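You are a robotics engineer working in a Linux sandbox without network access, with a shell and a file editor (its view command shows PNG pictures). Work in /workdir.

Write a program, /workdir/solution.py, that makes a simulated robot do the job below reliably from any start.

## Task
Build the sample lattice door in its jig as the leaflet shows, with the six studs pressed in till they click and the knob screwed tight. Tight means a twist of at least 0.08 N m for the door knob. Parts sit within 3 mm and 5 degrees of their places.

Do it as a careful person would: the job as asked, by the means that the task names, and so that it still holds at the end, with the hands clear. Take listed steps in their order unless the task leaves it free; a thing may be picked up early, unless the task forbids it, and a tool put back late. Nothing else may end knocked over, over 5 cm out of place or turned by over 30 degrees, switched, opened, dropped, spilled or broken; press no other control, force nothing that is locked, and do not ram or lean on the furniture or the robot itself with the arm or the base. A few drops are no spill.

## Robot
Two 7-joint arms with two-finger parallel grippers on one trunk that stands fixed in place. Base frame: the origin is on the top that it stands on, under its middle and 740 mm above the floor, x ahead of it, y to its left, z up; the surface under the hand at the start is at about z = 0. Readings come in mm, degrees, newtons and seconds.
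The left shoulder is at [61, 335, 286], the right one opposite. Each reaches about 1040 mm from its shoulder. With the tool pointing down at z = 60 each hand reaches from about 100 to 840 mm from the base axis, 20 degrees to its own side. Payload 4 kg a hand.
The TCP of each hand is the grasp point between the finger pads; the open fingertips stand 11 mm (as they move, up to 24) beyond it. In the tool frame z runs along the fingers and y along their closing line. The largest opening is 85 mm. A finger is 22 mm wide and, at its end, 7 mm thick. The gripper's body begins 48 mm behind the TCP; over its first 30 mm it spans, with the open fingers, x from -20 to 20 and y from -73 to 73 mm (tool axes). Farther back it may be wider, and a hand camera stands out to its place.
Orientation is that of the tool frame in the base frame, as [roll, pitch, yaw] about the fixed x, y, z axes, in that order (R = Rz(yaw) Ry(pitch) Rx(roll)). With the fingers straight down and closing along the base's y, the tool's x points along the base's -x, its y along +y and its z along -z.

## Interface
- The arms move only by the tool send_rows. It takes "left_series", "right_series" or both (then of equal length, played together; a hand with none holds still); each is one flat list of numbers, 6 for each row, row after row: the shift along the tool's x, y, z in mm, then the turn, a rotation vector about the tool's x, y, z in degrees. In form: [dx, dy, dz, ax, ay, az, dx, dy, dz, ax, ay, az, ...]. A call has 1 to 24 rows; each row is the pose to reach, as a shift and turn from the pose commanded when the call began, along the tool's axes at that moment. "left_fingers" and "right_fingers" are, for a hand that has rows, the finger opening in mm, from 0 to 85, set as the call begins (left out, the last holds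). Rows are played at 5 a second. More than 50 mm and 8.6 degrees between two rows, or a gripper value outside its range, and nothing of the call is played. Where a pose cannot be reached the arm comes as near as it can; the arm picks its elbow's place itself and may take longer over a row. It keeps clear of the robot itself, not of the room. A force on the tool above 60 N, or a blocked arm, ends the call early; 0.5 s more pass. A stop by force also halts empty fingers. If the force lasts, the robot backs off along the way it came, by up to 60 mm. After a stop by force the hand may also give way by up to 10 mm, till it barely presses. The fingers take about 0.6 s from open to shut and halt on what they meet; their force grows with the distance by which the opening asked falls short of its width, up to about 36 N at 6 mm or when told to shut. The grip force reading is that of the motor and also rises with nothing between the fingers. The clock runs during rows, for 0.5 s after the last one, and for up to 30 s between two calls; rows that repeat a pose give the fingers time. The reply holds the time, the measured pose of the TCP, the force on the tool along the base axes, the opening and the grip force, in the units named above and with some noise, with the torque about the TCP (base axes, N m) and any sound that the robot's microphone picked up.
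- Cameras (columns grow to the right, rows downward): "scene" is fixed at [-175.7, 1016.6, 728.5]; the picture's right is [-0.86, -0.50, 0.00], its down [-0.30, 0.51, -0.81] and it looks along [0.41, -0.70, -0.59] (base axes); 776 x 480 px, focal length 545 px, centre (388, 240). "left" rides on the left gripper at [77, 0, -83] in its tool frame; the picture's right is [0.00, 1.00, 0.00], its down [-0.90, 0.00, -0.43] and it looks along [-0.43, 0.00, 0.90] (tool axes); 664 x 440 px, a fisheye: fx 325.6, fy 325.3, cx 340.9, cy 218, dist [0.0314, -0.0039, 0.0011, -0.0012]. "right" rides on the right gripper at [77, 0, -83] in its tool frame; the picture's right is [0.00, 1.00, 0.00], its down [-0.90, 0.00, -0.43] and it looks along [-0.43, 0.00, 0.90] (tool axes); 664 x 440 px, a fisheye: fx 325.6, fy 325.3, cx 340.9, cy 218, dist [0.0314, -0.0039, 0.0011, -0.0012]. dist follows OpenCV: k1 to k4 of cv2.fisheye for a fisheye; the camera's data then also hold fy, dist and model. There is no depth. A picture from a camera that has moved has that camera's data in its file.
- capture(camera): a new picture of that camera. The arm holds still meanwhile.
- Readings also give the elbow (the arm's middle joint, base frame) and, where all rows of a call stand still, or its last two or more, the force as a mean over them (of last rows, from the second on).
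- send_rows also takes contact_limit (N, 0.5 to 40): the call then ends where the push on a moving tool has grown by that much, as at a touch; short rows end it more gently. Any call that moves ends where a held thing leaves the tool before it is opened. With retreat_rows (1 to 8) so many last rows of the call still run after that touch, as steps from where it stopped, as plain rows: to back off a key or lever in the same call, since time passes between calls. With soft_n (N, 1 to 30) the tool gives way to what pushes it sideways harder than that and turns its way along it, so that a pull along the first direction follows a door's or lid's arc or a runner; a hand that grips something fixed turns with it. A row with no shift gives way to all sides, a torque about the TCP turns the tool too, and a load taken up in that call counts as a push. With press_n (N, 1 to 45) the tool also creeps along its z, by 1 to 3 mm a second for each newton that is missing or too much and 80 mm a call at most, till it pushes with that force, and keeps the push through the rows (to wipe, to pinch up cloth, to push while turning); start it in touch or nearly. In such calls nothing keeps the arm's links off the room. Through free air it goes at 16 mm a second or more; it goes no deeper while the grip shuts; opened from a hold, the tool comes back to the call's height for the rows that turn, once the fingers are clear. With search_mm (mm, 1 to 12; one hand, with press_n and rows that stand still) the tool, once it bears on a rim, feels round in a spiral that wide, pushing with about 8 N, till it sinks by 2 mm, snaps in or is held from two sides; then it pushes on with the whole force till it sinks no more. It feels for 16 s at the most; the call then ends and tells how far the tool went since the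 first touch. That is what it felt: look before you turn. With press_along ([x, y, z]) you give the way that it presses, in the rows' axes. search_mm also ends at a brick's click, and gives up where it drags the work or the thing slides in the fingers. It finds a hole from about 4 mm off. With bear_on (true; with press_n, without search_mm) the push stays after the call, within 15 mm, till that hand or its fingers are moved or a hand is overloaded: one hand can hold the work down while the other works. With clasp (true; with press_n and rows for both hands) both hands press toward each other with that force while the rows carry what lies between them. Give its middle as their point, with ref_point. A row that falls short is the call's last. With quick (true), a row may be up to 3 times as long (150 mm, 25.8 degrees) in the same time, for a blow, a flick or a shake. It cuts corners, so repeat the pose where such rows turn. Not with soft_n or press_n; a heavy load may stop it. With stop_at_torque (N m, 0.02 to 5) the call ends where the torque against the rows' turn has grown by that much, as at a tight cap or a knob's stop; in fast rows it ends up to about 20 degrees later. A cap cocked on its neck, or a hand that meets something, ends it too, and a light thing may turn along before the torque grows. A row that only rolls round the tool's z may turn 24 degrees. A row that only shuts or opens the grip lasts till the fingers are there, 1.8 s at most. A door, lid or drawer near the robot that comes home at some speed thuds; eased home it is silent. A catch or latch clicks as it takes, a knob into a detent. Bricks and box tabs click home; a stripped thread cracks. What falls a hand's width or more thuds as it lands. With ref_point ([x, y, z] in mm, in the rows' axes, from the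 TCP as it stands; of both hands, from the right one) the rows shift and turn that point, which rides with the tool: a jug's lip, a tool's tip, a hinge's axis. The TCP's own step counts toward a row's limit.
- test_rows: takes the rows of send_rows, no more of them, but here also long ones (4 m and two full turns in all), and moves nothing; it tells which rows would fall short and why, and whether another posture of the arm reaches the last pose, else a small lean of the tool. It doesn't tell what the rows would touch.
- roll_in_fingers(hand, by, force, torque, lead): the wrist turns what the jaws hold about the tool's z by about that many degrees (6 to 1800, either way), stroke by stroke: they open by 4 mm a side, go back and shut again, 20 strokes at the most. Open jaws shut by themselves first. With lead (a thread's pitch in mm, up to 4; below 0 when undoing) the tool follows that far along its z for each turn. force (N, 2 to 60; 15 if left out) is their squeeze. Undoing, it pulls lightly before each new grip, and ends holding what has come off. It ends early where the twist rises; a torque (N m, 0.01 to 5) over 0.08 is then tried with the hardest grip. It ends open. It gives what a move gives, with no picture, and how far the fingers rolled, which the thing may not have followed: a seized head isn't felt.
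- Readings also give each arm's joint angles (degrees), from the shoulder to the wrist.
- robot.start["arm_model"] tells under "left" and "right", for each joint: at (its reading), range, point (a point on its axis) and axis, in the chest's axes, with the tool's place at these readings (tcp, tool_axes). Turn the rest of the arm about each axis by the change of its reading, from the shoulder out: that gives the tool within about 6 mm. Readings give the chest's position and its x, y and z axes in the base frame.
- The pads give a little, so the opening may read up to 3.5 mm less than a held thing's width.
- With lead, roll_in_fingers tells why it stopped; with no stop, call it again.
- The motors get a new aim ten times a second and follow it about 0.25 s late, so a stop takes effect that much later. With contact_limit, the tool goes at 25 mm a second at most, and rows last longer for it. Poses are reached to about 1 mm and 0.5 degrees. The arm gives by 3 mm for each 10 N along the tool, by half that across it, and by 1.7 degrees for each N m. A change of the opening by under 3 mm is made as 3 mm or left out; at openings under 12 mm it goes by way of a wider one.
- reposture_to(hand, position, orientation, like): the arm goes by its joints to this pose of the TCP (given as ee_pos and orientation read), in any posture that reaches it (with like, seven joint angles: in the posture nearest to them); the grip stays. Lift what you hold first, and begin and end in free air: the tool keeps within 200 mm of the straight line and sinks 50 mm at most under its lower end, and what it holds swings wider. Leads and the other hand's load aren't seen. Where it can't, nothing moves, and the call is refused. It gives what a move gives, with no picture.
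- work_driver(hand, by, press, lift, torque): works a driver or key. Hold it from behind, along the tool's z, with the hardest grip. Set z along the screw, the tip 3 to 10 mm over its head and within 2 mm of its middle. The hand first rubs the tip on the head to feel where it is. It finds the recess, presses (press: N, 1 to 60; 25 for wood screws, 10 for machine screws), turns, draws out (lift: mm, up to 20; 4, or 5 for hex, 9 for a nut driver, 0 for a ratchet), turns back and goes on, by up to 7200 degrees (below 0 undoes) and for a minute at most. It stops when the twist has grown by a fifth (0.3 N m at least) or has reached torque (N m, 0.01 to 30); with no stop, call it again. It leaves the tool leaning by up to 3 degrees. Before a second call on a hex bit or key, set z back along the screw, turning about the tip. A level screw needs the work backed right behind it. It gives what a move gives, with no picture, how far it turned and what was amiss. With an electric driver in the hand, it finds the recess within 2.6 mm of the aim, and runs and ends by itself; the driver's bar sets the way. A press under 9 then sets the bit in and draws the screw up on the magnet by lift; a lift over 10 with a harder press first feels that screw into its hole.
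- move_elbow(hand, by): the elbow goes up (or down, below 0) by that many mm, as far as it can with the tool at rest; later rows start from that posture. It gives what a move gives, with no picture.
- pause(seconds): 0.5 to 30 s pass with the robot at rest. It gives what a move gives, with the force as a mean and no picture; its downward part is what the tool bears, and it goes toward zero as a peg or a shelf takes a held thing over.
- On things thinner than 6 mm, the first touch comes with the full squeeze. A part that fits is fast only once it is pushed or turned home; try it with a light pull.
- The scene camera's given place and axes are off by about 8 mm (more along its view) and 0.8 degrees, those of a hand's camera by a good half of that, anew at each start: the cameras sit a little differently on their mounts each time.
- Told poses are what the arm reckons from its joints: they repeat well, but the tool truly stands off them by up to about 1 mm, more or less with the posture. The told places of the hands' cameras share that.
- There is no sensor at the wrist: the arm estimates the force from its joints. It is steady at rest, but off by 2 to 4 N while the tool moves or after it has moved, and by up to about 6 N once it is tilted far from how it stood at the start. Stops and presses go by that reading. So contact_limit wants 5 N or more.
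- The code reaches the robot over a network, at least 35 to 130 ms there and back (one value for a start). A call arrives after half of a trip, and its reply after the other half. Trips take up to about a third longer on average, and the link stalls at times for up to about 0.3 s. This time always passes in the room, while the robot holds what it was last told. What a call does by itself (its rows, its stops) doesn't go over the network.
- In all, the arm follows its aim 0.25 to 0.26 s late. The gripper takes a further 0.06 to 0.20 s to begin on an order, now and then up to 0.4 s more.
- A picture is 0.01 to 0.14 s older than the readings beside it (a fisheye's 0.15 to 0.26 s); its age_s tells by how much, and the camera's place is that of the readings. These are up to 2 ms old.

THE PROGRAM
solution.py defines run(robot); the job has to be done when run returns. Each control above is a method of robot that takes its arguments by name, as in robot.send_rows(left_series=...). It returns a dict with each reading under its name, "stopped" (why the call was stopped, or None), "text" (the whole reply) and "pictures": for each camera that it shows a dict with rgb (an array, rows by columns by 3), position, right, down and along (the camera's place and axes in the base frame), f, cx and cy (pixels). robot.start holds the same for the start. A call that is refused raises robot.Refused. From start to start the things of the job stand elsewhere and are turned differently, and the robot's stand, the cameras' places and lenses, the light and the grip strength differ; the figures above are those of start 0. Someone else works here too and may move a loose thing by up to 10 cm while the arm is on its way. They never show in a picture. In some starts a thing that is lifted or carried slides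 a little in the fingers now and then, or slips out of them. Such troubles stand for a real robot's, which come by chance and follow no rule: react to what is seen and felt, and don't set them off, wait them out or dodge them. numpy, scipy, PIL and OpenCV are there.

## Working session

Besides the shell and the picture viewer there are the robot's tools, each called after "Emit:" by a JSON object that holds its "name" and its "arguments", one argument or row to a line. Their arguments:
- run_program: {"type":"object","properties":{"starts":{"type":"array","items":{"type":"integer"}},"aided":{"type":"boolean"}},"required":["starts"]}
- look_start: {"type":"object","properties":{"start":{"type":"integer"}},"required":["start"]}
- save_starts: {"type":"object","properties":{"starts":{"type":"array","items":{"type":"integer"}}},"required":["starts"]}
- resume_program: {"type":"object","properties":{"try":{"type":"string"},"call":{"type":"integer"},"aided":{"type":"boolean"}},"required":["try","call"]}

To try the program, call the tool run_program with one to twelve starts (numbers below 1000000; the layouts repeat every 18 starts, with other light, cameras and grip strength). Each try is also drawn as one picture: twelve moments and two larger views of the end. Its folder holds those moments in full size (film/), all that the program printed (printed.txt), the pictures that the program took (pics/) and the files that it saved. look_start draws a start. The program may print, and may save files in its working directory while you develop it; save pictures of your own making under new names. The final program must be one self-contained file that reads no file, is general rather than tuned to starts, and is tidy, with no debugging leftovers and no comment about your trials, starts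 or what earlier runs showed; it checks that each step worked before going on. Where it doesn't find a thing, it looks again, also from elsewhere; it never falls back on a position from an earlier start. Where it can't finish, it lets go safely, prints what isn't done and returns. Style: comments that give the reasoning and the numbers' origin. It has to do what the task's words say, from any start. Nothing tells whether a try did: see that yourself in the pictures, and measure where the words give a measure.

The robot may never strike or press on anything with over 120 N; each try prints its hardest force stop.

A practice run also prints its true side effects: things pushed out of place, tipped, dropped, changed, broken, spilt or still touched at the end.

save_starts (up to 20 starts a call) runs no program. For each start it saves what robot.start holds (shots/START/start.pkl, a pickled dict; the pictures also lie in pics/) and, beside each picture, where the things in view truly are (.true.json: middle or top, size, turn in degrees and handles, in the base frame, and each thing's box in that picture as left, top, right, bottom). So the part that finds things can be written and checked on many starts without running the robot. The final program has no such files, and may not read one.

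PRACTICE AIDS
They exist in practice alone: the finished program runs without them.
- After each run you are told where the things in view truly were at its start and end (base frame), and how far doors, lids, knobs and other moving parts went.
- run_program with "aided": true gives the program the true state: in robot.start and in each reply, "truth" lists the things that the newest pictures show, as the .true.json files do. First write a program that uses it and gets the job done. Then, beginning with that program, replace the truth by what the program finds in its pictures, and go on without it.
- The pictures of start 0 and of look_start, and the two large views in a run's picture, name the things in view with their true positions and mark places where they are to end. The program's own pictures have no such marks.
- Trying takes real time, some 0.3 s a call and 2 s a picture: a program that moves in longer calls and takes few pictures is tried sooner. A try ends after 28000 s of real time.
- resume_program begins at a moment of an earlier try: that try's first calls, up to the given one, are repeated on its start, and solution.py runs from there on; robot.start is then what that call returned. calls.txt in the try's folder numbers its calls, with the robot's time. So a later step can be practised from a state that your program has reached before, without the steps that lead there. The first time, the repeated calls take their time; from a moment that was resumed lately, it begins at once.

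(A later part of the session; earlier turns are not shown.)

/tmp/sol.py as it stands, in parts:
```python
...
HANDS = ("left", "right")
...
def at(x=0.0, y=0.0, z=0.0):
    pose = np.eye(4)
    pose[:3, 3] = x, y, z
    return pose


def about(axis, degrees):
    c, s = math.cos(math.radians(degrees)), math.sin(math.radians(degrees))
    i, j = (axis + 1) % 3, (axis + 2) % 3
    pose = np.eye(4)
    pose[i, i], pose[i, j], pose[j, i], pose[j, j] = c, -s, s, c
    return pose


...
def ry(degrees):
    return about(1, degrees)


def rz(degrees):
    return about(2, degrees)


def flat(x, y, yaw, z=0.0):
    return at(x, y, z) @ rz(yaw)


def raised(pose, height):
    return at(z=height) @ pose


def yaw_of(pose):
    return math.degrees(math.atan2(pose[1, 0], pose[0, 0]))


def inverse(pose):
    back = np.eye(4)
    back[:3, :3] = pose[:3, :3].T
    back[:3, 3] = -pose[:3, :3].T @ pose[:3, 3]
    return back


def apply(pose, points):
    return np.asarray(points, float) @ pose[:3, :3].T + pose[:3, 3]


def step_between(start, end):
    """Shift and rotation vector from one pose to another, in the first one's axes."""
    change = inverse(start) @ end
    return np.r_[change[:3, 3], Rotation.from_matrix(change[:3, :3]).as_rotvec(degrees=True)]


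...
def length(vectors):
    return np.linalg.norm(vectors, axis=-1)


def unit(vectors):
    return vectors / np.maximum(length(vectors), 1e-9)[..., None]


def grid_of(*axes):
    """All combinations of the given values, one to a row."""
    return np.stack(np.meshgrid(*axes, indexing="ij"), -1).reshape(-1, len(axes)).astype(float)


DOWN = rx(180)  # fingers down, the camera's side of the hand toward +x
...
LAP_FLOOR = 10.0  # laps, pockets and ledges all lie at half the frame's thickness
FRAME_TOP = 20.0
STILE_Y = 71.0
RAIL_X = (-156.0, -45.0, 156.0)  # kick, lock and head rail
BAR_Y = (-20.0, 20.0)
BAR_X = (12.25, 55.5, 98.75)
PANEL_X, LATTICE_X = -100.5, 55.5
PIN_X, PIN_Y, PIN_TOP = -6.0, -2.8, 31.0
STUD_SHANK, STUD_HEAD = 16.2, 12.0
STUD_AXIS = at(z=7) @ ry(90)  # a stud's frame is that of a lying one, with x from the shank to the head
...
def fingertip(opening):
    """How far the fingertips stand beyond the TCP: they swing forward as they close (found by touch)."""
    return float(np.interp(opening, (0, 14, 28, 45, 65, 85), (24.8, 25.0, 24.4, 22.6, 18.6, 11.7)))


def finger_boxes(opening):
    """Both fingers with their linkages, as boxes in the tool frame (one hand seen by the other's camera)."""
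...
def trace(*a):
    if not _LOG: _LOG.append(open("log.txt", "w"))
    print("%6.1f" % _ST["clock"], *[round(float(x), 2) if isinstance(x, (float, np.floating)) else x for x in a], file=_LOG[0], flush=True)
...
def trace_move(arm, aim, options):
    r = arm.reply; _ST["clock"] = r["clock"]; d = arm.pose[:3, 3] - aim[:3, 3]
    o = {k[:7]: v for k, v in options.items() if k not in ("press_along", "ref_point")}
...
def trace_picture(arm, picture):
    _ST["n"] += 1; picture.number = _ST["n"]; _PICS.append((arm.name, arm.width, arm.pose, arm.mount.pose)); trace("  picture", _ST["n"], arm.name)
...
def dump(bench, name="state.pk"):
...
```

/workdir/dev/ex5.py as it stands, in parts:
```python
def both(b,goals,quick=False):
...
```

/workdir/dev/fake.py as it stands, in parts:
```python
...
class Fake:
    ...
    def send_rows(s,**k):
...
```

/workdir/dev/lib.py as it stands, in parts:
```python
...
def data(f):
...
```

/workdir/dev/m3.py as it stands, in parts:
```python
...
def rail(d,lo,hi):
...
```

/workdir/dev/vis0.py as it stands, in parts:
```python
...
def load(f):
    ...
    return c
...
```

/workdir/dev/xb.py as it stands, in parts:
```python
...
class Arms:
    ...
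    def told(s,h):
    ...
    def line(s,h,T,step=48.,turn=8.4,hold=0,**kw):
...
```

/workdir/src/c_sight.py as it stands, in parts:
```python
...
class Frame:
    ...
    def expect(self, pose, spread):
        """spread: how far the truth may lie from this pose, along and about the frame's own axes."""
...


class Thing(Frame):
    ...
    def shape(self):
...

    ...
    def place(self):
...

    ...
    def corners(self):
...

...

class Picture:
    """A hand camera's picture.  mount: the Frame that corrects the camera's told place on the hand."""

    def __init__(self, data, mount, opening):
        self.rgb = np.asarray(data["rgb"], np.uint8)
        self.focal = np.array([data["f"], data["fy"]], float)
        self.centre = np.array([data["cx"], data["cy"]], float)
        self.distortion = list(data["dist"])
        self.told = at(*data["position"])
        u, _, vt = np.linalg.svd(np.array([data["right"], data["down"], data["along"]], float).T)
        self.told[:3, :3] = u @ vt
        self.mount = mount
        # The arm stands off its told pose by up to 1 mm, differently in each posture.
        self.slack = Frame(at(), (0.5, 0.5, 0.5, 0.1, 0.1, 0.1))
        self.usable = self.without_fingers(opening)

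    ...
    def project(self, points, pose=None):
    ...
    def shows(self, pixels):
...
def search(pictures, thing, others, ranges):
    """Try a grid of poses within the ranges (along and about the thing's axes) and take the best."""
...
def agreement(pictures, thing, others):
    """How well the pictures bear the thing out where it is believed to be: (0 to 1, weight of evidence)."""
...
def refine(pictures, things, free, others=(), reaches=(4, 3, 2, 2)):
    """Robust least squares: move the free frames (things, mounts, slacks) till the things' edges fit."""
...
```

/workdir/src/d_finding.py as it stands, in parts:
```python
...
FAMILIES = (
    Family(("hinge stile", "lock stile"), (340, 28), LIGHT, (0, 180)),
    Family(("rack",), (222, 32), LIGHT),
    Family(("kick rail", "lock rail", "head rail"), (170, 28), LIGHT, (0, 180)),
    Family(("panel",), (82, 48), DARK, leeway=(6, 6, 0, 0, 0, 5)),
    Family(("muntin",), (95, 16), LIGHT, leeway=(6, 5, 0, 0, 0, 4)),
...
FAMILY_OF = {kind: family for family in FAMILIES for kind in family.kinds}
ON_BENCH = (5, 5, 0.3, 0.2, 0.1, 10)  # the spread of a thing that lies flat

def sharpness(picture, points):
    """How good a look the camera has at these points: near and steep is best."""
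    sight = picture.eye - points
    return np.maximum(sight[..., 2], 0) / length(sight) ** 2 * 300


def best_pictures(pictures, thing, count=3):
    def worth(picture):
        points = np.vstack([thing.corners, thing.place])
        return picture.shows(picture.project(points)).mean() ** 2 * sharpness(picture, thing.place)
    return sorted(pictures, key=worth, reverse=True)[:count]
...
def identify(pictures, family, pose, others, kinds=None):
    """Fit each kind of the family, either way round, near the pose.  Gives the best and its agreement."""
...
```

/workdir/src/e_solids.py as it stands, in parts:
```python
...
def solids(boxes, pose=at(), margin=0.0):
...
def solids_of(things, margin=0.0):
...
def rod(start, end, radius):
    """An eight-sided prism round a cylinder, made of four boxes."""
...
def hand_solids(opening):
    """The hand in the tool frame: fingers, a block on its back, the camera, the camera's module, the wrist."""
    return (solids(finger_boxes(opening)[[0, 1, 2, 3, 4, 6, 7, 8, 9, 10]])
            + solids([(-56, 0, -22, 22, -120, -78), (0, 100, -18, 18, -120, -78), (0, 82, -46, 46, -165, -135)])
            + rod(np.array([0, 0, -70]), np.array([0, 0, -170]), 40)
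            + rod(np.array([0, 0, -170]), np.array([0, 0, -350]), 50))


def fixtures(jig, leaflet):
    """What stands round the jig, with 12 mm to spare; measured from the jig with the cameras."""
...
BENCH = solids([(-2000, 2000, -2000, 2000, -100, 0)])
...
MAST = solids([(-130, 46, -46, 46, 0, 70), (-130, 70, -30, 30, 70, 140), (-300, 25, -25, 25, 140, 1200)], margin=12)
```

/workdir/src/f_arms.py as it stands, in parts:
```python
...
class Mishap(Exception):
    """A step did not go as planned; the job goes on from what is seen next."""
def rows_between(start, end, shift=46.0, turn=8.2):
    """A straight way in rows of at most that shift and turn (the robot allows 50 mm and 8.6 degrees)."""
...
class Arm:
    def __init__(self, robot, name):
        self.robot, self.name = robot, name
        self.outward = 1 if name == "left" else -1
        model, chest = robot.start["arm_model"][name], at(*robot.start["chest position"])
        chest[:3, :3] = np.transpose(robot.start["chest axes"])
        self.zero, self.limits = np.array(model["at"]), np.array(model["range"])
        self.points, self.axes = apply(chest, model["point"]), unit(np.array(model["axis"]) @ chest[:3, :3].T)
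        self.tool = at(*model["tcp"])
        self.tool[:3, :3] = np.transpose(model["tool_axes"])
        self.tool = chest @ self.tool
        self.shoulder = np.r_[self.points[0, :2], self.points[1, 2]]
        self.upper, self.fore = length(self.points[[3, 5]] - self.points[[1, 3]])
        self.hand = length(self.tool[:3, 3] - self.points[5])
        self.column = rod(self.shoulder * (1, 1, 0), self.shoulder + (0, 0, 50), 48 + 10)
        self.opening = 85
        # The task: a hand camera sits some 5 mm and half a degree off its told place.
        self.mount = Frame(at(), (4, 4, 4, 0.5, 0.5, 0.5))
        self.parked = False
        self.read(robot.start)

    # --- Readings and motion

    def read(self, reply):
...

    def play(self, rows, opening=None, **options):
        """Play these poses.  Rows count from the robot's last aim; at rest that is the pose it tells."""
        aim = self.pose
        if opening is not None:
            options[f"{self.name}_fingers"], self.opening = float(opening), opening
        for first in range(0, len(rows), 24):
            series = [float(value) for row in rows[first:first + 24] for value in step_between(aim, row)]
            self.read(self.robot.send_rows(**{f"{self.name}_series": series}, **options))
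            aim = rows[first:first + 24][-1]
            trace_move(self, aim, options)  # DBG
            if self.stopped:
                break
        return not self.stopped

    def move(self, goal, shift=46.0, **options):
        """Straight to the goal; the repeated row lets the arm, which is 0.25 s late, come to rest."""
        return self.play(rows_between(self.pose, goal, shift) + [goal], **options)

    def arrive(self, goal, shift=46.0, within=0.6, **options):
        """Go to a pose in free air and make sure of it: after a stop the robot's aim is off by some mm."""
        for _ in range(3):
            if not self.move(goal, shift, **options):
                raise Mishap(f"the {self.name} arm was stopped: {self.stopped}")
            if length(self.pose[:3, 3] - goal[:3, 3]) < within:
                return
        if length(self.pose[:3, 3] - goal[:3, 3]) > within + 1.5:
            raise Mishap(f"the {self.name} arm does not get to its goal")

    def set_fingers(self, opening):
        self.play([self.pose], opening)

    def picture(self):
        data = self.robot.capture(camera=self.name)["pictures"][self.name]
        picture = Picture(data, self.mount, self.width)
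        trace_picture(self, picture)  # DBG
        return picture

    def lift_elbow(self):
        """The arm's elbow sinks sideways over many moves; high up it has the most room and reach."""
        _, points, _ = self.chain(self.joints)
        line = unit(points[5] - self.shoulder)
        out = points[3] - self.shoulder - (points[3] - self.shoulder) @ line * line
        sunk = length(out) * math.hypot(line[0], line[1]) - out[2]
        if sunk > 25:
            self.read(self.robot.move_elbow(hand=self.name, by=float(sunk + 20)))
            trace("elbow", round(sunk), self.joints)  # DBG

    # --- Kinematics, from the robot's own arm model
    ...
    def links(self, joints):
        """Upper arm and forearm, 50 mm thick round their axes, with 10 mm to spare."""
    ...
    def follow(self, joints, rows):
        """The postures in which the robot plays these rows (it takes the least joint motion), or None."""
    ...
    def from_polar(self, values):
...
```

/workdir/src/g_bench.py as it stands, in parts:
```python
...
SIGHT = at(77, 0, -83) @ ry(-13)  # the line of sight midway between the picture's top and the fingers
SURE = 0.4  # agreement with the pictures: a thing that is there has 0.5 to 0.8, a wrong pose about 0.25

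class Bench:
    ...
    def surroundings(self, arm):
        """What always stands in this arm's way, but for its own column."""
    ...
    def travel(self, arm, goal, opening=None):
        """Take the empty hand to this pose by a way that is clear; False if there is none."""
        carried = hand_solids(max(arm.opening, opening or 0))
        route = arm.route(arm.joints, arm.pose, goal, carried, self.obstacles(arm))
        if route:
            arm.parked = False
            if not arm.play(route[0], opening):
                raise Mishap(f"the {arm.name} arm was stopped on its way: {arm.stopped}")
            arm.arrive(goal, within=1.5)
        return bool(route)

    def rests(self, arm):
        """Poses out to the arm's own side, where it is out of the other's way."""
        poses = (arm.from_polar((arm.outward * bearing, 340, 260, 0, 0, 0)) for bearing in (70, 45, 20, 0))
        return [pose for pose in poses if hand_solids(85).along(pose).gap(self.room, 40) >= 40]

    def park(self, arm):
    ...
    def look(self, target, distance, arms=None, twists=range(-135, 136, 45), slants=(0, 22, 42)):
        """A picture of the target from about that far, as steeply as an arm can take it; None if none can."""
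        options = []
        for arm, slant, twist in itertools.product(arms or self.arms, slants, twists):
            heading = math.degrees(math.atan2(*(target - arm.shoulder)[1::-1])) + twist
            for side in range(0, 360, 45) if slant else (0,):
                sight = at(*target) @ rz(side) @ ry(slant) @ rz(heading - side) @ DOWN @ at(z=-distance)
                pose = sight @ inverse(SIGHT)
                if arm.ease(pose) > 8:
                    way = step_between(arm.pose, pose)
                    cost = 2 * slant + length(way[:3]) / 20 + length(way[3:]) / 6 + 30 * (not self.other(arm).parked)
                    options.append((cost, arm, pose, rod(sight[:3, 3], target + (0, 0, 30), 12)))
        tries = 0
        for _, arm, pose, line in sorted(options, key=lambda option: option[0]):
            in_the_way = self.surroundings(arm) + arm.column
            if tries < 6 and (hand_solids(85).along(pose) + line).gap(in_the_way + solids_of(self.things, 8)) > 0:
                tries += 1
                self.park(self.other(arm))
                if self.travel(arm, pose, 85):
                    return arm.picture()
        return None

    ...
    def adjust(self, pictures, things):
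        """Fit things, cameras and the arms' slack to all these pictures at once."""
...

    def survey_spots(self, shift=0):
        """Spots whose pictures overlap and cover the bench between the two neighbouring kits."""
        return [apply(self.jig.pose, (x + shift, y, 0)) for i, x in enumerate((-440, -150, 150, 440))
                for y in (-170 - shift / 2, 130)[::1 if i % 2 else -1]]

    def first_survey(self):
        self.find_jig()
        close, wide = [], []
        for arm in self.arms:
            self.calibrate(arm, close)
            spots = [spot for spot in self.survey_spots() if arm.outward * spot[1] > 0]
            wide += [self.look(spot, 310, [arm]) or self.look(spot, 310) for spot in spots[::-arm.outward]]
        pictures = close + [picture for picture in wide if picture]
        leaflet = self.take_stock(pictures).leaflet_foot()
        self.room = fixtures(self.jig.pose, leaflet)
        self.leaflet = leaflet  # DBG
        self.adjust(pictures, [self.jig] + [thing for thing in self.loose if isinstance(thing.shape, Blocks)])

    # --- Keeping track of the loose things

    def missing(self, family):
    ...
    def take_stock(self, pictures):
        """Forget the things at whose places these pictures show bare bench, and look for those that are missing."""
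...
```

```bash
cd /workdir; python3 - <<'E'
s=open('src/f_arms.py').read()
a=s.index("    def play(self"); b=s.index("    def lift_elbow")
s=s[:a]+'''    def play(self, rows, opening=None, **options):
        """Play these poses, and tell whether they ran to their end."""
        if opening is not None:
            options[f"{self.name}_fingers"], self.opening = float(opening), opening
        for first in range(0, len(rows), 24):
            series = [float(value) for row in rows[first:first + 24] for value in step_between(self.aim, row)]
            self.read(self.robot.send_rows(**{f"{self.name}_series": series}, **options))
            self.aim = rows[first:first + 24][-1]
            trace_move(self, self.aim, options)  # DBG
            # Rows count from the robot's own aim, which a stop, a press or a limit changes unasked.
            if self.stopped or "press_n" in options or length(self.pose[:3, 3] - self.aim[:3, 3]) > 6:
                self.aim = self.pose
            if self.stopped:
                break
        return not self.stopped

    def move(self, goal, shift=46.0, **options):
        """Straight to the goal; the repeated row lets the arm, which is 0.25 s late, come to rest."""
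        return self.play(rows_between(self.aim, goal, shift) + [goal], **options)

    def glide(self, rows, **options):
        """Rows through free air, where nothing should stop the arm."""
        if not self.play(rows + rows[-1:], **options):
            raise Mishap(f"the {self.name} arm was stopped: {self.stopped}")

    def arrive(self, goal, shift=46.0, within=0.8, **options):
        """Go straight to a pose in free air, and correct what the arm is still off when it has come to rest."""
        self.glide(rows_between(self.aim, goal, shift), **options)
        for attempt in range(4):
            miss = step_between(self.pose, goal)
            if max(length(miss[:3]), 1.5 * length(miss[3:])) < within:
                return
            self.aim = self.pose if attempt % 2 else self.aim
            self.glide(rows_between(self.aim, goal))
        if length(self.pose[:3, 3] - goal[:3, 3]) > within + 1.5:
            raise Mishap(f"the {self.name} arm does not get to its goal")

    def press(self, force, rows):
        """Play the rows while pushing straight down."""
        self.play(rows, press_n=float(force), press_along=[float(value) for value in -self.aim[2, :3]])

    def set_fingers(self, opening):
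        self.play([self.aim], opening)

    def picture(self):
        picture = Picture(self.robot.capture(camera=self.name)["pictures"][self.name], self.mount, self.width)
        self.pose = picture.told @ inverse(self.camera)
        trace_picture(self, picture)  # DBG
        return picture

'''+s[b:]
s=s.replace('''        self.read(robot.start)
''','''        self.read(robot.start)
        self.aim = self.pose
        self.camera = inverse(self.pose) @ camera_pose(robot.start["pictures"][name])
''')
s=s.replace('''by=float(sunk + 20)))
''','''by=float(sunk + 20)))
            self.aim = self.pose
''')
open('src/f_arms.py','w').write(s)

s=open('src/c_sight.py').read()
s=s.replace('''        self.told = at(*data["position"])
        u, _, vt = np.linalg.svd(np.array([data["right"], data["down"], data["along"]], float).T)
        self.told[:3, :3] = u @ vt
''','''        self.told = camera_pose(data)
''')
s=s.replace('''class Picture:''','''def camera_pose(data):
    pose = at(*data["position"])
    u, _, vt = np.linalg.svd(np.array([data["right"], data["down"], data["along"]], float).T)
    pose[:3, :3] = u @ vt
    return pose


class Picture:''')
open('src/c_sight.py','w').write(s)

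s=open('src/d_finding.py').read()
s=s.replace('''    sight = picture.eye - points
    return np.maximum(sight[..., 2], 0) / length(sight) ** 2 * 300
''','''    sight = picture.eye - points
    quality = np.maximum(sight[..., 2], 0) / length(sight) ** 2 * 300
    for column in COLUMNS:
        to_column, way = column - points[..., :2], sight[..., :2]
        along = np.clip((to_column * way).sum(-1) / (length(way) ** 2 + 1e-6), 0, 1)
        quality = quality * (length(to_column - along[..., None] * way) > 47)
    return quality
''')
s=s.replace('''

def sharpness''','''COLUMNS = np.array([(60, 330), (60, -330), (0, 0)])  # the arms' feet and the mast hide what lies behind them


def sharpness''')
s=s.replace("        return picture.shows(picture.project(points)).mean() ** 2 * sharpness(picture, thing.place)","        return (picture.shows(picture.project(points)) * sharpness(picture, points) ** 0.5).mean()")
open('src/d_finding.py','w').write(s)

s=open('src/e_solids.py').read()
s=s.replace('''    return (solids(finger_boxes(opening)[[0, 1, 2, 3, 4, 6, 7, 8, 9, 10]])
            + solids([(-56, 0, -22, 22, -120, -78), (0, 100, -18, 18, -120, -78), (0, 82, -46, 46, -165, -135)])
            + rod(np.array([0, 0, -70]), np.array([0, 0, -170]), 40)
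            + rod(np.array([0, 0, -170]), np.array([0, 0, -350]), 50))''','''    fingers = finger_boxes(opening)
    return (solids(fingers[[0, 1, 6, 7]]) + solids(fingers[[2, 3, 4, 8, 9, 10]], margin=2)
            + solids([(-56, 100, -18, 18, -120, -78), (0, 82, -46, 46, -160, -136)], margin=4)
            + rod(np.array([0, 0, -70]), np.array([0, 0, -170]), 42)
            + rod(np.array([0, 0, -170]), np.array([0, 0, -350]), 52))''')
open('src/e_solids.py','w').write(s)

s=open('src/g_bench.py').read()
a=s.index("        route = arm.route("); b=s.index("    def rests")
s=s[:a]+'''        route = arm.route(arm.joints, arm.aim, goal, carried, self.obstacles(arm))
        if route:
            arm.parked = False
            arm.glide(route[0], opening=opening)
        return bool(route)

'''+s[b:]
s=s.replace("SURE = 0.4 ","SURE = 0.42 ")
s=s.replace('''            in_the_way = self.surroundings(arm) + arm.column
            if tries < 6 and (hand_solids(85).along(pose) + line).gap(in_the_way + solids_of(self.things, 8)) > 0:''','''            fixed = self.surroundings(arm) + arm.column
            if tries < 6 and line.gap(fixed) > 0 and hand_solids(85).along(pose).gap(fixed + solids_of(self.things, 8)) > 0:''')
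s=s.replace("rod(sight[:3, 3], target + (0, 0, 30), 12)","rod(sight[:3, 3], target + unit(sight[:3, 3] - target) * 40, 5)")
s=s.replace('''    def survey_spots(self, shift=0):
        """Spots whose pictures overlap and cover the bench between the two neighbouring kits."""
        return [apply(self.jig.pose, (x + shift, y, 0)) for i, x in enumerate((-440, -150, 150, 440))
                for y in (-170 - shift / 2, 130)[::1 if i % 2 else -1]]
''','''    def survey_spots(self):
        """Spots whose pictures overlap and cover the bench between the two neighbouring kits."""
        return [apply(self.jig.pose, (x, y, 0)) for i, x in enumerate((-440, -150, 150, 440))
                for y in (-170, 130)[::1 if i % 2 else -1]]
''')
s=s.replace('''        self.take_stock''','''        self.take_stock''')
s=s.replace('''        self.adjust(pictures, [self.jig] + [thing for thing in self.loose if isinstance(thing.shape, Blocks)])
''','''        self.adjust(pictures, [self.jig] + [thing for thing in self.loose if isinstance(thing.shape, Blocks)])
        self.seek(FAMILIES, self.jig.place, pictures)
''')
s+='''
    def seek(self, families, near, pictures=()):
        """Look at each stretch of bench that these pictures show badly, nearest first, till nothing is missing."""
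        spots = apply(self.jig.pose, grid_of(np.arange(-500, 600, 60), np.arange(-350, 380, 60), (6,)))
        hidden = self.room + MAST + solids_of([self.jig]) + self.arms[0].column + self.arms[1].column
        spots = [spot for spot in spots if solids([(-1, 1) * 3], at(*spot)).gap(hidden, 1) > 0]
        spots, pictures, counted = np.array(sorted(spots, key=lambda spot: length(spot - near))), list(pictures), 0
        while any(self.missing(family) > 0 for family in families):
            for picture in pictures[counted:]:
                spots = spots[picture.shows(picture.project(spots)) * sharpness(picture, spots) < 0.65]
            if not len(spots):
                break
            picture, spots, counted = self.look(spots[0], 290), spots[1:], len(pictures)
            if picture:
                pictures.append(picture)
                self.take_stock(pictures)
'''
open('src/g_bench.py','w').write(s)
E
cat > src/h_planning.py <<'E'


# ---------------------------------------------------------------------------
# Choosing an arm, a grasp and a way
# ---------------------------------------------------------------------------

CARRY = 53.0  # a carried thing's underside: the pressed studs' heads are the highest things, at 44 mm

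# Per kind: its width where it is taken, the fingertips' height above its underside, and the places along it
# where the pads bear on plain wood.  The tips keep above the jig's fences (stiles), the ledges (rails) and
# the frame (panels).
HOLDS = {"hinge stile": (28, 8, (0, 25, -15, 45, 65)), "lock stile": (28, 8, (0, 25, -15, 45, 65)),
         "kick rail": (28, 12, (0, 20, -20, 38, -38, 65, -65)), "lock rail": (28, 12, (0, 20, -20, 38, -38, 65, -65)),
         "head rail": (28, 12, (0, 20, -20, 38, -38, 65, -65)),
         "muntin": (16, 3, (0, 14, -14, 28, -28, 42, -42)), "panel": (29.6, 10, (0, 18, -18)),
         "long bar": (10, 2.5, (0, 21, -21, 43, -43, 66, -66, 86, -86)),
         "short bar": (10, 2.5, (0, 41, -41, 58, -58)), "knob": (24, 15, (0,))}


class Grasp:
    """The tool's pose in a thing's frame, with the lower corner of the fingertips at the given height."""

    def __init__(self, width, tips, x=0.0, y=0.0, turn=0.0, pitch=0.0, cost=0.0):
        self.width, self.cost = width, cost + abs(pitch) / 2
        self.pose = (flat(x, y, turn, tips + 11 * abs(math.sin(math.radians(pitch))))
                     @ DOWN @ ry(pitch) @ at(z=-fingertip(width)))


@functools.lru_cache(None)
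def grasps_for(kind, to_fit):
    """to_fit: the thing goes straight into the door, and not just to a handier spot on the bench."""
    if kind == "stud" and to_fit:
        # Leaning toward the head, so that the camera is on top once the stud hangs upright; the pads
        # cover the head's straight part and leave 8 mm or more of the shank free.
        return [Grasp(13.6, 1.3, x, pitch=-lean, cost=lean / 2) for x, lean in ((5.4, 18), (2.0, 30), (-0.3, 45))]
    if kind == "stud":
        leans = list(itertools.product((0, 180), (0, 20, -20, 40, -40)))
        return ([Grasp(13.6, 1.3, x, 0, turn, pitch) for x in (4, -5, 12) for turn, pitch in leans]
                + [Grasp(28.2, 1.3, -2.1, y, turn + 90, pitch, 40) for y in (0, 6, -6) for turn, pitch in leans])
    width, tips, places = HOLDS[kind]
    turns = range(0, 360, 30) if kind == "knob" else (0, 180)
    return [Grasp(width, tips, x, 0, turn, pitch, abs(x) / 3)
            for x in places for turn in turns for pitch in (0, 10, -10, 20, -20, 32, -32, 45, -45)]


def hover(thing_pose, kind, grasp):
    """The tool's pose with the thing lifted from that pose to the carrying height."""
    return raised(thing_pose @ grasp.pose, CARRY - Thing(kind, thing_pose).corners[:, 2].min())


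class Plan:
    def __init__(self, arm, thing, grasp, opening, goal):
        self.arm, self.thing, self.grasp, self.opening, self.goal = arm, thing, grasp, opening, goal
        self.pick, self.place = thing.pose @ grasp.pose, goal @ grasp.pose
        self.over_pick, self.over_place = hover(thing.pose, thing.kind, grasp), hover(goal, thing.kind, grasp)
        self.carried = hand_solids(grasp.width) + solids(thing.shape.boxes, inverse(grasp.pose), 2)


class Planner(Bench):
    def strain(self, arm, pose, opening, obstacles, least):
        """What it costs to come down to this pose: more near a thing or a joint's limit; None if it can't be done."""
        ease = min(arm.ease(pose), arm.ease(raised(pose, 50)))
        if ease < 2.5:
            return None
        hand = hand_solids(opening).along([pose, raised(pose, 25), raised(pose, 55)])
        gap = hand.gap(obstacles, 4)
        if gap < least or hand.gap(BENCH, 2) < 0.5:
            return None
        return 4 * (4 - gap) + max(0, 12 - ease)

    def options(self, thing, goals, grasps):
        """The plans whose two ends are in reach and clear, the easiest first."""
        things = solids_of(other for other in self.things if other is not thing)
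        options = []
        for arm in self.arms:
            obstacles = MAST + self.room + arm.column + self.other(arm).column + things
            for grasp in grasps:
                pick = thing.pose @ grasp.pose
                # 6 mm on either side of the thing, or 3 mm where its neighbours leave no more.
                for spare in (12, 6):
                    picking = self.strain(arm, pick, grasp.width + spare, obstacles, 1.2)
                    if picking is not None:
                        break
                else:
                    continue
                way = step_between(arm.pose, pick)
                picking += (grasp.cost + 2 * (12 - spare) + length(way[:3]) / 60 + length(way[3:]) / 25
                            + 12 * (not self.other(arm).parked))
                for goal in goals:
                    placing = self.strain(arm, goal @ grasp.pose, grasp.width + 4, obstacles, 0.1)
                    if placing is not None:
                        turning = length(step_between(pick, goal @ grasp.pose)[3:]) / 12
                        options.append((picking + placing / 2 + turning, Plan(arm, thing, grasp, grasp.width + spare, goal)))
        return sorted(options, key=lambda option: option[0])

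    def passable(self, plan):
        """Whether the arm gets there, down and up, over to the goal and down again, all within its joints' ranges."""
        arm = plan.arm
        self.park(self.other(arm))
        there = arm.route(arm.joints, arm.aim, plan.over_pick, hand_solids(max(arm.opening, 50)), self.obstacles(arm))
        down = there and arm.follow(there[1], rows_between(plan.over_pick, plan.pick))
        over = down and arm.route(there[1], plan.over_pick, plan.over_place, plan.carried, self.obstacles(arm, plan.thing))
        down = over and arm.follow(over[1], rows_between(plan.over_place, plan.place))
        return bool(down) and arm.links(down[-1]).gap(self.obstacles(arm, plan.thing)) > 0

    def first_passable(self, options, tries=14):
        return next((plan for _, plan in options[:tries] if self.passable(plan)), None)

    def free_spots(self, thing, near):
        """Poses on the bench where the thing would lie 30 mm clear of all else, nearest first."""
        others = solids_of(other for other in self.things if other is not thing)
        others += MAST + self.room + self.arms[0].column + self.arms[1].column
        spots = apply(self.jig.pose, grid_of(np.arange(-480, 541, 60), np.arange(-280, 301, 40), (0,)))
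        for spot in sorted(spots, key=lambda spot: length(spot - near)):
            for yaw in range(0, 360, 45):
                pose = flat(*spot[:2], yaw_of(thing.pose) + yaw)
                x, y, _ = apply(inverse(self.jig.pose) @ pose, Thing(thing.kind, at()).corners).T
                if x.min() > -515 and y.min() > -350 and solids(thing.shape.boxes, pose, 30).gap(others, 1) > 0:
                    yield pose

    def plan_by_way_of_bench(self, thing, goals):
        """A plan that lays the thing down where some arm can take it as the door needs it."""
        grasps, tried = grasps_for(thing.kind, False), 0
        takers = {plan.grasp for _, plan in self.options(thing, [thing.pose], grasps)}
        self.loose.remove(thing)
        try:
            for spot in self.free_spots(thing, (thing.place + goals[0][:3, 3]) / 2) if takers else ():
                there = self.options(thing, [spot], [grasp for grasp in grasps if grasp in takers])
                onward = there and self.options(Thing(thing.kind, spot), goals, grasps_for(thing.kind, True)[:36])
                if onward and onward[0][0] < 70:
                    plan, tried = self.first_passable(there, 4), tried + 1
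                    if plan or tried == 8:
                        return plan
        finally:
            self.loose.append(thing)
        return None
E
cat > src/i_job.py <<'E'


# ---------------------------------------------------------------------------
# The job
# ---------------------------------------------------------------------------

class Seat:
    """A part's place in the door's frame.  depth: how far it sinks between other things on its way there."""

    def __init__(self, kind, pose, depth, turns=(0,)):
        self.kind, self.pose, self.depth, self.turns = kind, pose, depth, turns
        self.thing = None


def leaflet_steps():
    """The seats, step by step as the leaflet numbers them (its step 1 is the jig itself)."""
    either, any_way = (0, 180), range(0, 360, 15)
    return [
        [Seat("hinge stile", at(y=STILE_Y), 4), Seat("lock stile", at(y=-STILE_Y), 4)],
        [Seat(kind, flat(x, 0, 90), 10) for kind, x in zip(("kick rail", "lock rail", "head rail"), RAIL_X)],
        [Seat("stud", at(x, y, FRAME_TOP), STUD_SHANK, any_way) for y in (STILE_Y, -STILE_Y) for x in RAIL_X],
        [Seat("muntin", at(PANEL_X, 0, LAP_FLOOR), 10, either)],
        [Seat("panel", at(PANEL_X, y, LAP_FLOOR), 12, either) for y in (32.5, -32.5)],
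        [Seat("long bar", at(LATTICE_X, y, LAP_FLOOR), 10, either) for y in BAR_Y],
        [Seat("short bar", flat(x, 0, 90, LAP_FLOOR), 12, either) for x in BAR_X],
        [Seat("knob", at(PIN_X, PIN_Y - STILE_Y, FRAME_TOP), PIN_TOP - FRAME_TOP, range(0, 360, 30))],
    ]


IN_HAND = (4, 0.5, 3, 0.5, 3, 0.7)  # the pads fix a thing across them; along them it may slide and tip


class Job(Planner):
    def __init__(self, robot):
        super().__init__(robot)
        self.steps = leaflet_steps()
        self.held = None  # the plan whose thing is in the fingers

    def poses_in(self, seat):
        upright = inverse(STUD_AXIS) if seat.kind == "stud" else at()
        return [self.door @ seat.pose @ rz(turn) @ upright for turn in seat.turns]

    def goals_for(self, seat):
        """Where the fingers let go: a stud hangs with the pads' lowest corner 2 mm over the rail."""
        return [raised(pose, 9.5 * (seat.kind == "stud")) for pose in self.poses_in(seat)]

    # --- Looking closely

    def align(self, picture, *hiding):
        """Correct the camera's place by the jig and the door, so that things are measured against the door."""
        picture.slack.expect(at(), (1.5, 1.5, 1.5, 0.3, 0.3, 0.3))
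        door = [self.jig] + [thing for thing in self.fitted if isinstance(thing.shape, Blocks)]
        refine([picture], door, [picture.slack], self.things + list(hiding), (6, 4, 3, 2, 2))
        trace("aligned", step_between(at(), picture.slack.pose).round(2).tolist())  # DBG

    def inspect(self, thing, picture, kinds):
        """Measure a loose thing and its neighbours anew, for someone may have moved them.  False if it is gone."""
        self.take_stock([picture])
        if thing not in self.loose:
            return False
        for other in sorted(self.loose, key=lambda other: other is thing):
            if other is thing or solids_of([other]).gap(solids_of([thing]), 40) < 40:
                rest = [entry for entry in self.things if entry is not other]
                seen, quality = identify([picture], FAMILY_OF[other.kind], other.pose, rest,
                                         kinds if other is thing else [other.kind])
                trace("inspected", seen.kind, step_between(other.pose, seen.pose), quality)  # DBG
                if quality > SURE and (other is thing or seen.pose[:3, 0] @ other.pose[:3, 0] > 0):
                    other.kind = seen.kind
                    other.expect(seen.pose, ON_BENCH)
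        if quality <= SURE:
            self.loose.remove(thing)
        return quality > SURE

    def measure_held(self, plan):
        """The held thing's pose against the door, from one picture that shows them both."""
        arm, thing = plan.arm, plan.thing
        picture = arm.picture()
        thing.expect(arm.pose @ plan.in_hand, IN_HAND)
        self.align(picture, thing)
        tool = picture.told @ picture.slack.pose @ inverse(arm.camera)
        thing.expect(tool @ plan.in_hand, IN_HAND)
        search([picture], thing, (), (7, 0, 6, 0, 6, 0))
        refine([picture], [thing], [thing], (), (3, 2, 2))
        quality, _ = agreement([picture], thing, ())
        trace("in hand", step_between(inverse(plan.grasp.pose), inverse(tool) @ thing.pose).round(2).tolist(), quality)  # DBG
        if quality < 0.25:
            thing.pose = thing.expected
        plan.in_hand = inverse(tool) @ thing.pose
        return thing.pose

    def misfit(self, thing, picture):
        """How far the worst corner of a thing that was let go lies from its seat, and how well it is seen."""
        self.align(picture, thing)
        seen = Thing(thing.kind, thing.pose, (1.5, 1.5, 3, 1, 2, 1))
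        search([picture], seen, self.things, (2, 2, 6, 0, 4, 0))
        refine([picture], [seen], [seen], self.things, (3, 2, 2))
        quality, _ = agreement([picture], seen, self.things)
        error = length(seen.corners - thing.corners).max()
        trace("misfit", thing.kind, step_between(thing.pose, seen.pose).round(2).tolist(), error, quality)  # DBG
        return error, quality, seen

    # --- Taking and carrying

    def choose(self, seats):
        """The easiest plan that brings a loose thing to one of these seats; its seat is None for a detour."""
        options = []
        for thing in self.loose:
            seat = next((seat for seat in seats if seat.kind == thing.kind), None)
            seat = seat or next((seat for seat in seats if seat.kind in FAMILY_OF[thing.kind].kinds), None)
            if seat:
                thing.kind = seat.kind
                options.append((self.options(thing, self.goals_for(seat), grasps_for(thing.kind, True)), thing, seat))
        options.sort(key=lambda entry: entry[0][0][0] if entry[0] else math.inf)
        for plans, thing, seat in options:
            plan = self.first_passable(plans)
            if plan:
                return plan, seat
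        for _, thing, seat in options:
            plan = self.plan_by_way_of_bench(thing, self.goals_for(seat))
            if plan:
                return plan, None
        raise Mishap(f"no arm can take a {seats[0].kind} to its place" if options else f"no {seats[0].kind} is to be seen")

    def pick(self, plan):
        arm, thing = plan.arm, plan.thing
        arm.arrive(raised(plan.pick, 22), 20, opening=plan.opening)
        arm.move(plan.pick, 5, contact_limit=7)
        if arm.pose[2, 3] > plan.pick[2, 3] + 2:
            raise Mishap(f"the fingers met something on their way down to the {thing.kind}")
        arm.set_fingers(0)
        if abs(arm.width - plan.grasp.width) > 3.5:
            arm.set_fingers(plan.opening)
            raise Mishap(f"the fingers did not close on the {thing.kind} as they should")
        plan.in_hand = inverse(arm.pose) @ thing.pose
        plan.in_hand = inverse(plan.grasp.pose) if plan.arm is None else plan.in_hand
        self.loose.remove(thing)
        self.held = plan
        self.carry(rows_between(arm.aim, plan.over_pick, 15))

    def carry(self, rows):
        self.held.arm.glide(rows)
        if abs(self.held.arm.width - self.held.grasp.width) > 4.5:
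            raise Mishap(f"the {self.held.thing.kind} is no longer held")

    def carry_over(self, plan):
        arm = plan.arm
        # Gently, so that a part that slips out of the fingers does not tumble far.
        route = arm.route(arm.joints, arm.aim, plan.over_place, plan.carried, self.obstacles(arm), 32)
        if not route:
            raise Mishap(f"there is no way for the {plan.thing.kind}")
        self.carry(route[0])

    def let_go(self, plan, spare=6):
        arm = plan.arm
        arm.set_fingers(plan.grasp.width + spare)
        self.held = None
        arm.glide(rows_between(arm.aim, raised(arm.aim, 16), 6))
        arm.glide(rows_between(arm.aim, plan.over_place, 25), opening=50)

    def lay_down(self, plan):
        arm = plan.arm
        arm.move(raised(plan.place, 14), 20)
        arm.move(raised(plan.place, -2), 3, contact_limit=5)
        self.let_go(plan, 8)
        plan.thing.expect(plan.goal, ON_BENCH)
        self.loose.append(plan.thing)

    # --- Fitting

    def line_up(self, plan, clear):
        """Bring the held thing to that height over its goal, by sight.  Gives the aim that puts it at the goal."""
        arm = plan.arm
        for final in (False, False, True):
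            seen = self.measure_held(plan)
            change = step_between(seen, raised(plan.goal, clear))
            aim = plan.goal @ inverse(seen) @ arm.aim
            plan.level = (plan.goal @ inverse(seen) @ arm.pose)[2, 3]
            self.carry(rows_between(arm.aim, raised(aim, clear), 12))
            if length(change[:3]) < 1.2 and length(change[3:]) < 1:
                break
        return aim

    def wiggle(self, plan, reach, force):
        """Press lightly and go round in a widening spiral, so that the part drops in as it passes its place."""
        start, rows = plan.arm.aim, []
        for i in range(24):
            radius, angle = reach * min(1, (i + 3) / 12) * (i < 22), i * 2 * math.pi / 7
            sway = flat(radius * math.cos(angle), radius * math.sin(angle), radius / 4 * math.sin(i * 1.4))
            rows.append(at(*plan.goal[:3, 3]) @ sway @ at(*-plan.goal[:3, 3]) @ start)
        plan.arm.press(force, rows)

    def insert(self, plan, seat):
        """Lower a wooden part into its laps or pockets, which leave it about 0.4 mm all round."""
        arm = plan.arm
        for attempt in range(4):
            aim = self.line_up(plan, seat.depth + 5)
            arm.move(raised(aim, -2), 2.5, contact_limit=5)
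            trace("lowered", arm.pose[2, 3] - plan.level)  # DBG
            if arm.pose[2, 3] > plan.level + 1:
                self.wiggle(plan, 1.5 + attempt / 2, 6)
                trace("wiggled", arm.pose[2, 3] - plan.level)  # DBG
            if arm.pose[2, 3] < plan.level + 1.5:
                return self.let_go(plan, 4.5)
            self.carry(rows_between(arm.aim, raised(arm.aim, seat.depth + 6), 6))
        raise Mishap(f"the {seat.kind} does not go into its place")

    def insert_stud(self, plan):
        """The stud's point leads it in from 1.5 mm off; failing that, try round about."""
        arm = plan.arm
        for shift in ((0, 0), (0, 0), (1.5, 0), (-1.5, 0), (0, 1.5), (0, -1.5)):
            aim = at(*shift) @ self.line_up(plan, 14)
            arm.move(aim, 2.5, contact_limit=5)
            trace("stud lowered", arm.pose[2, 3] - plan.level)  # DBG
            if arm.pose[2, 3] < plan.level + 2.5:
                return self.let_go(plan, 10)
            self.carry(rows_between(arm.aim, raised(arm.aim, 9), 5))
        raise Mishap("the stud does not find its hole")

    def fit_next(self, seats):
        family = FAMILY_OF[seats[0].kind]
        if not any(thing.kind in family.kinds for thing in self.loose):
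            self.seek([family], self.last_place)
        plan, seat = self.choose(seats)
        thing, self.last_place = plan.thing, plan.thing.place
        trace("PLAN", thing.kind, plan.arm.name, "seat" if seat else "detour", thing.place, plan.grasp.pose[:3, 3], plan.grasp.cost)  # DBG
        if not self.travel(plan.arm, plan.over_pick, 50):
            raise Mishap("the way is blocked")
        if not self.inspect(thing, plan.arm.picture(), sorted({seat.kind for seat in seats})):
            raise Mishap(f"the {thing.kind} is not where it was")
        seen_from = plan.arm.aim
        plan, seat = self.choose(seats)
        if plan.thing is not thing:
            return
        if not self.travel(plan.arm, plan.over_pick):
            raise Mishap("the way is blocked")
        self.pick(plan)
        self.carry_over(plan)
        if not seat:
            return self.lay_down(plan)
        if seat.kind == "stud":
            self.insert_stud(plan)
        elif seat.kind == "knob":
            self.screw_on(plan, seat)
        else:
            self.insert(plan, seat)
        thing.expect(raised(plan.goal, -9.5 * (seat.kind == "stud")), (0,) * 6)
        error, quality, seen = self.misfit(thing, plan.arm.picture())
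        seat.thing = thing
        self.fitted.append(thing)
        plan.arm.lift_elbow()

    # --- Studs and knob

    def upright_over(self, point, opening, tilts):
        """Bring an empty hand, as upright as it can be there, to 30 mm over its fingertips' touching the point."""
        options = []
        for arm, tilt, turn in itertools.product(self.arms, tilts, range(0, 360, 30)):
            pose = at(*point) @ rz(turn) @ DOWN @ ry(tilt) @ at(z=-fingertip(opening))
            obstacles = MAST + self.room + arm.column + self.other(arm).column
            strain = self.strain(arm, pose, opening, obstacles, 1)
            if strain is not None:
                way = step_between(arm.pose, pose)
                options.append((strain + abs(tilt) + length(way[3:]) / 20 + 12 * (not self.other(arm).parked), arm, pose))
        for _, arm, pose in sorted(options, key=lambda option: option[0])[:10]:
            self.park(self.other(arm))
            if self.travel(arm, raised(pose, 30), opening):
                return arm, pose
        raise Mishap("no arm gets over the spot")

    def press_stud(self, seat):
        """Push the head down with the shut fingertips till it clicks; push fits take 5 to 45 N."""
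        arm, pose = self.upright_over(apply(self.door @ seat.pose, (0, 0, STUD_HEAD)), 0, (0, 12, -12, 24, -24))
        arm.arrive(raised(pose, 10), 20, 1.2)
        arm.move(raised(pose, -3), 3, contact_limit=5)
        trace("stud top", arm.pose[2, 3] - pose[2, 3])  # DBG
        for force in (20, 32, 45):
            arm.press(force, [arm.aim] * 7)
            clicked = "heard" in arm.text
            if clicked:
                break
        trace("stud pressed", arm.pose[2, 3] - pose[2, 3], force, clicked)  # DBG
        arm.glide(rows_between(arm.aim, raised(pose, 35), 15))
        return clicked

    def screw_on(self, plan, seat):
        arm = plan.arm
        aim = self.line_up(plan, seat.depth + 4)
        arm.move(aim, 2.5, contact_limit=5)
        trace("knob lowered", arm.pose[2, 3] - plan.level)  # DBG
        arm.press(5, [arm.aim] * 3)
        upright = arm.pose
        for _ in range(10):
            arm.read(self.robot.roll_in_fingers(hand=arm.name, by=360.0, force=15.0, torque=0.12, lead=1.0))
            arm.aim = arm.pose
            trace_move(arm, upright, {})  # DBG
            arm.picture()  # DBG
            if "stop" in arm.text.split("chest")[-1]:
                break
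            arm.arrive(upright)
        self.let_go(plan, 12)

    # --- The whole

    def recover(self):
        """After a mishap: lay down what is still held, and raise the hands clear of the things."""
        plan = self.held
        if plan and abs(plan.arm.width - plan.grasp.width) > 4.5:
            self.held, self.last_place = None, plan.arm.pose[:3, 3] * (1, 1, 0)
            trace("DROPPED", plan.thing.kind, plan.arm.pose[:3, 3])  # DBG
        for arm in self.arms:
            if arm.pose[2, 3] < 95:
                arm.move(raised(arm.aim, 100 - arm.pose[2, 3]), 12)
        if self.held:
            for spot in itertools.islice(self.free_spots(plan.thing, plan.arm.pose[:3, 3]), 60):
                aside = Plan(plan.arm, plan.thing, plan.grasp, plan.opening, spot)
                if plan.arm.ease(aside.place) > 5 and plan.arm.route(
                        plan.arm.joints, plan.arm.aim, aside.over_place, aside.carried, self.obstacles(plan.arm)):
                    self.carry_over(aside)
                    return self.lay_down(aside)

    def build(self):
        self.first_survey()
        dump(self)  # DBG
        self.last_place = self.jig.place
        for seats in self.steps:
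            mishaps = 0
            while any(seat.thing is None for seat in seats):
                try:
                    self.fit_next([seat for seat in seats if seat.thing is None])
                except Mishap as mishap:
                    print("Trying again:", mishap)
                    trace("MISHAP", mishap)  # DBG
                    mishaps += 1
                    self.recover()
                    if mishaps > 4:
                        raise
            if seats[0].kind == "stud":
                for seat in seats:
                    if not self.press_stud(seat):
                        print("A stud did not click")
        self.look(self.door[:3, 3], 220)
        for arm in self.arms:
            self.park(arm)


def run(robot):
    job = Job(robot)
    try:
        job.build()
        print("The door is built.")
    except Mishap as mishap:
        print("Not finished:", mishap)
E
cat > dev/t11.py <<'E'
# dry run of the planner on surveyed layouts
from fake import *
L=[]
sol.trace=lambda *a:L.append(' '.join(str(x) for x in a)); sol.trace_move=sol.dump=lambda *a:None
def go(S):
    st=pickle.load(open(glob.glob(f'../runs/01[23]_start{S}/state.pk')[0],'rb')); r=Fake(S); j=Job(r); t=time.time(); out=[]
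    j.jig=Thing('jig',st['jig']); j.room=fixtures(st['jig'],st['leaflet']); j.loose=[Thing(k,T,ON_BENCH) for k,T in st['loose']]
    if S==5:
        b=[t for t in j.loose if t.kind=='short bar' and t.place[1]<0 or t.kind=='short bar' and t.place[1]>700]
        for x in b: x.pose=flat(-35,350,-69)
    w=j.arms*2
    while w:
        a=w.pop(0)
        if j.travel(a,a.from_polar((0,300,290,0,0,0))): w=[e for e in w if e is not a]; a.lift_elbow()
    Arm.picture=lambda s:None; j.first_survey=lambda:None; j.inspect=lambda *a:True; j.misfit=lambda *a:(0,1,None); j.seek=lambda *a:None
    j.measure_held=lambda p:p.arm.pose@p.in_hand
    sf=Arm.set_fingers
    def pick(p,old=j.pick):
        v=p.grasp.pose; out.append('%s%s:%s%d/%d'%(p.thing.kind[:2],'*' if p.goal[2,3]<5 else '',p.arm.name[0],v[0,3]+v[0,2]*24,round(math.degrees(math.acos(-v[2,2])))))
        r.next=p.grasp.width; old(p)
    def send(old=r.send_rows,**k):
        for h in HANDS:
            if k.get(h+'_fingers')==0: k[h+'_fingers']=getattr(r,'next',0)
        o=old(**k); o['text']='heard: snap'; return o
    r.send_rows=send; j.pick=pick; j.screw_on=lambda p,s:j.let_go(p)
    def up(*a,old=j.upright_over):
        arm,T=old(*a); out.append('P%s%d'%(arm.name[0],round(math.degrees(math.acos(min(1,-T[2,2])))))); return arm,T
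    j.upright_over=up
    try: j.build()
    except Mishap as e: out.append('FAIL '+str(e))
    print(S,round(r.now['clock']),'s',round(time.time()-t),'cpu',' '.join(out),flush=True)
for S in map(int,sys.argv[1:]): go(S)
E
cd dev; (python3 t11.py 0 1 5 8 10 2>&1 | tail -30) & (cd /workdir/dev; sleep 2; python3 t11.py 13 15 16 17 2>&1 | tail -30); wait
```

```text
Still running in the background as job /tmp/bash_jobs.1000/ed7e8ac0f5ba (pid 3269).
```

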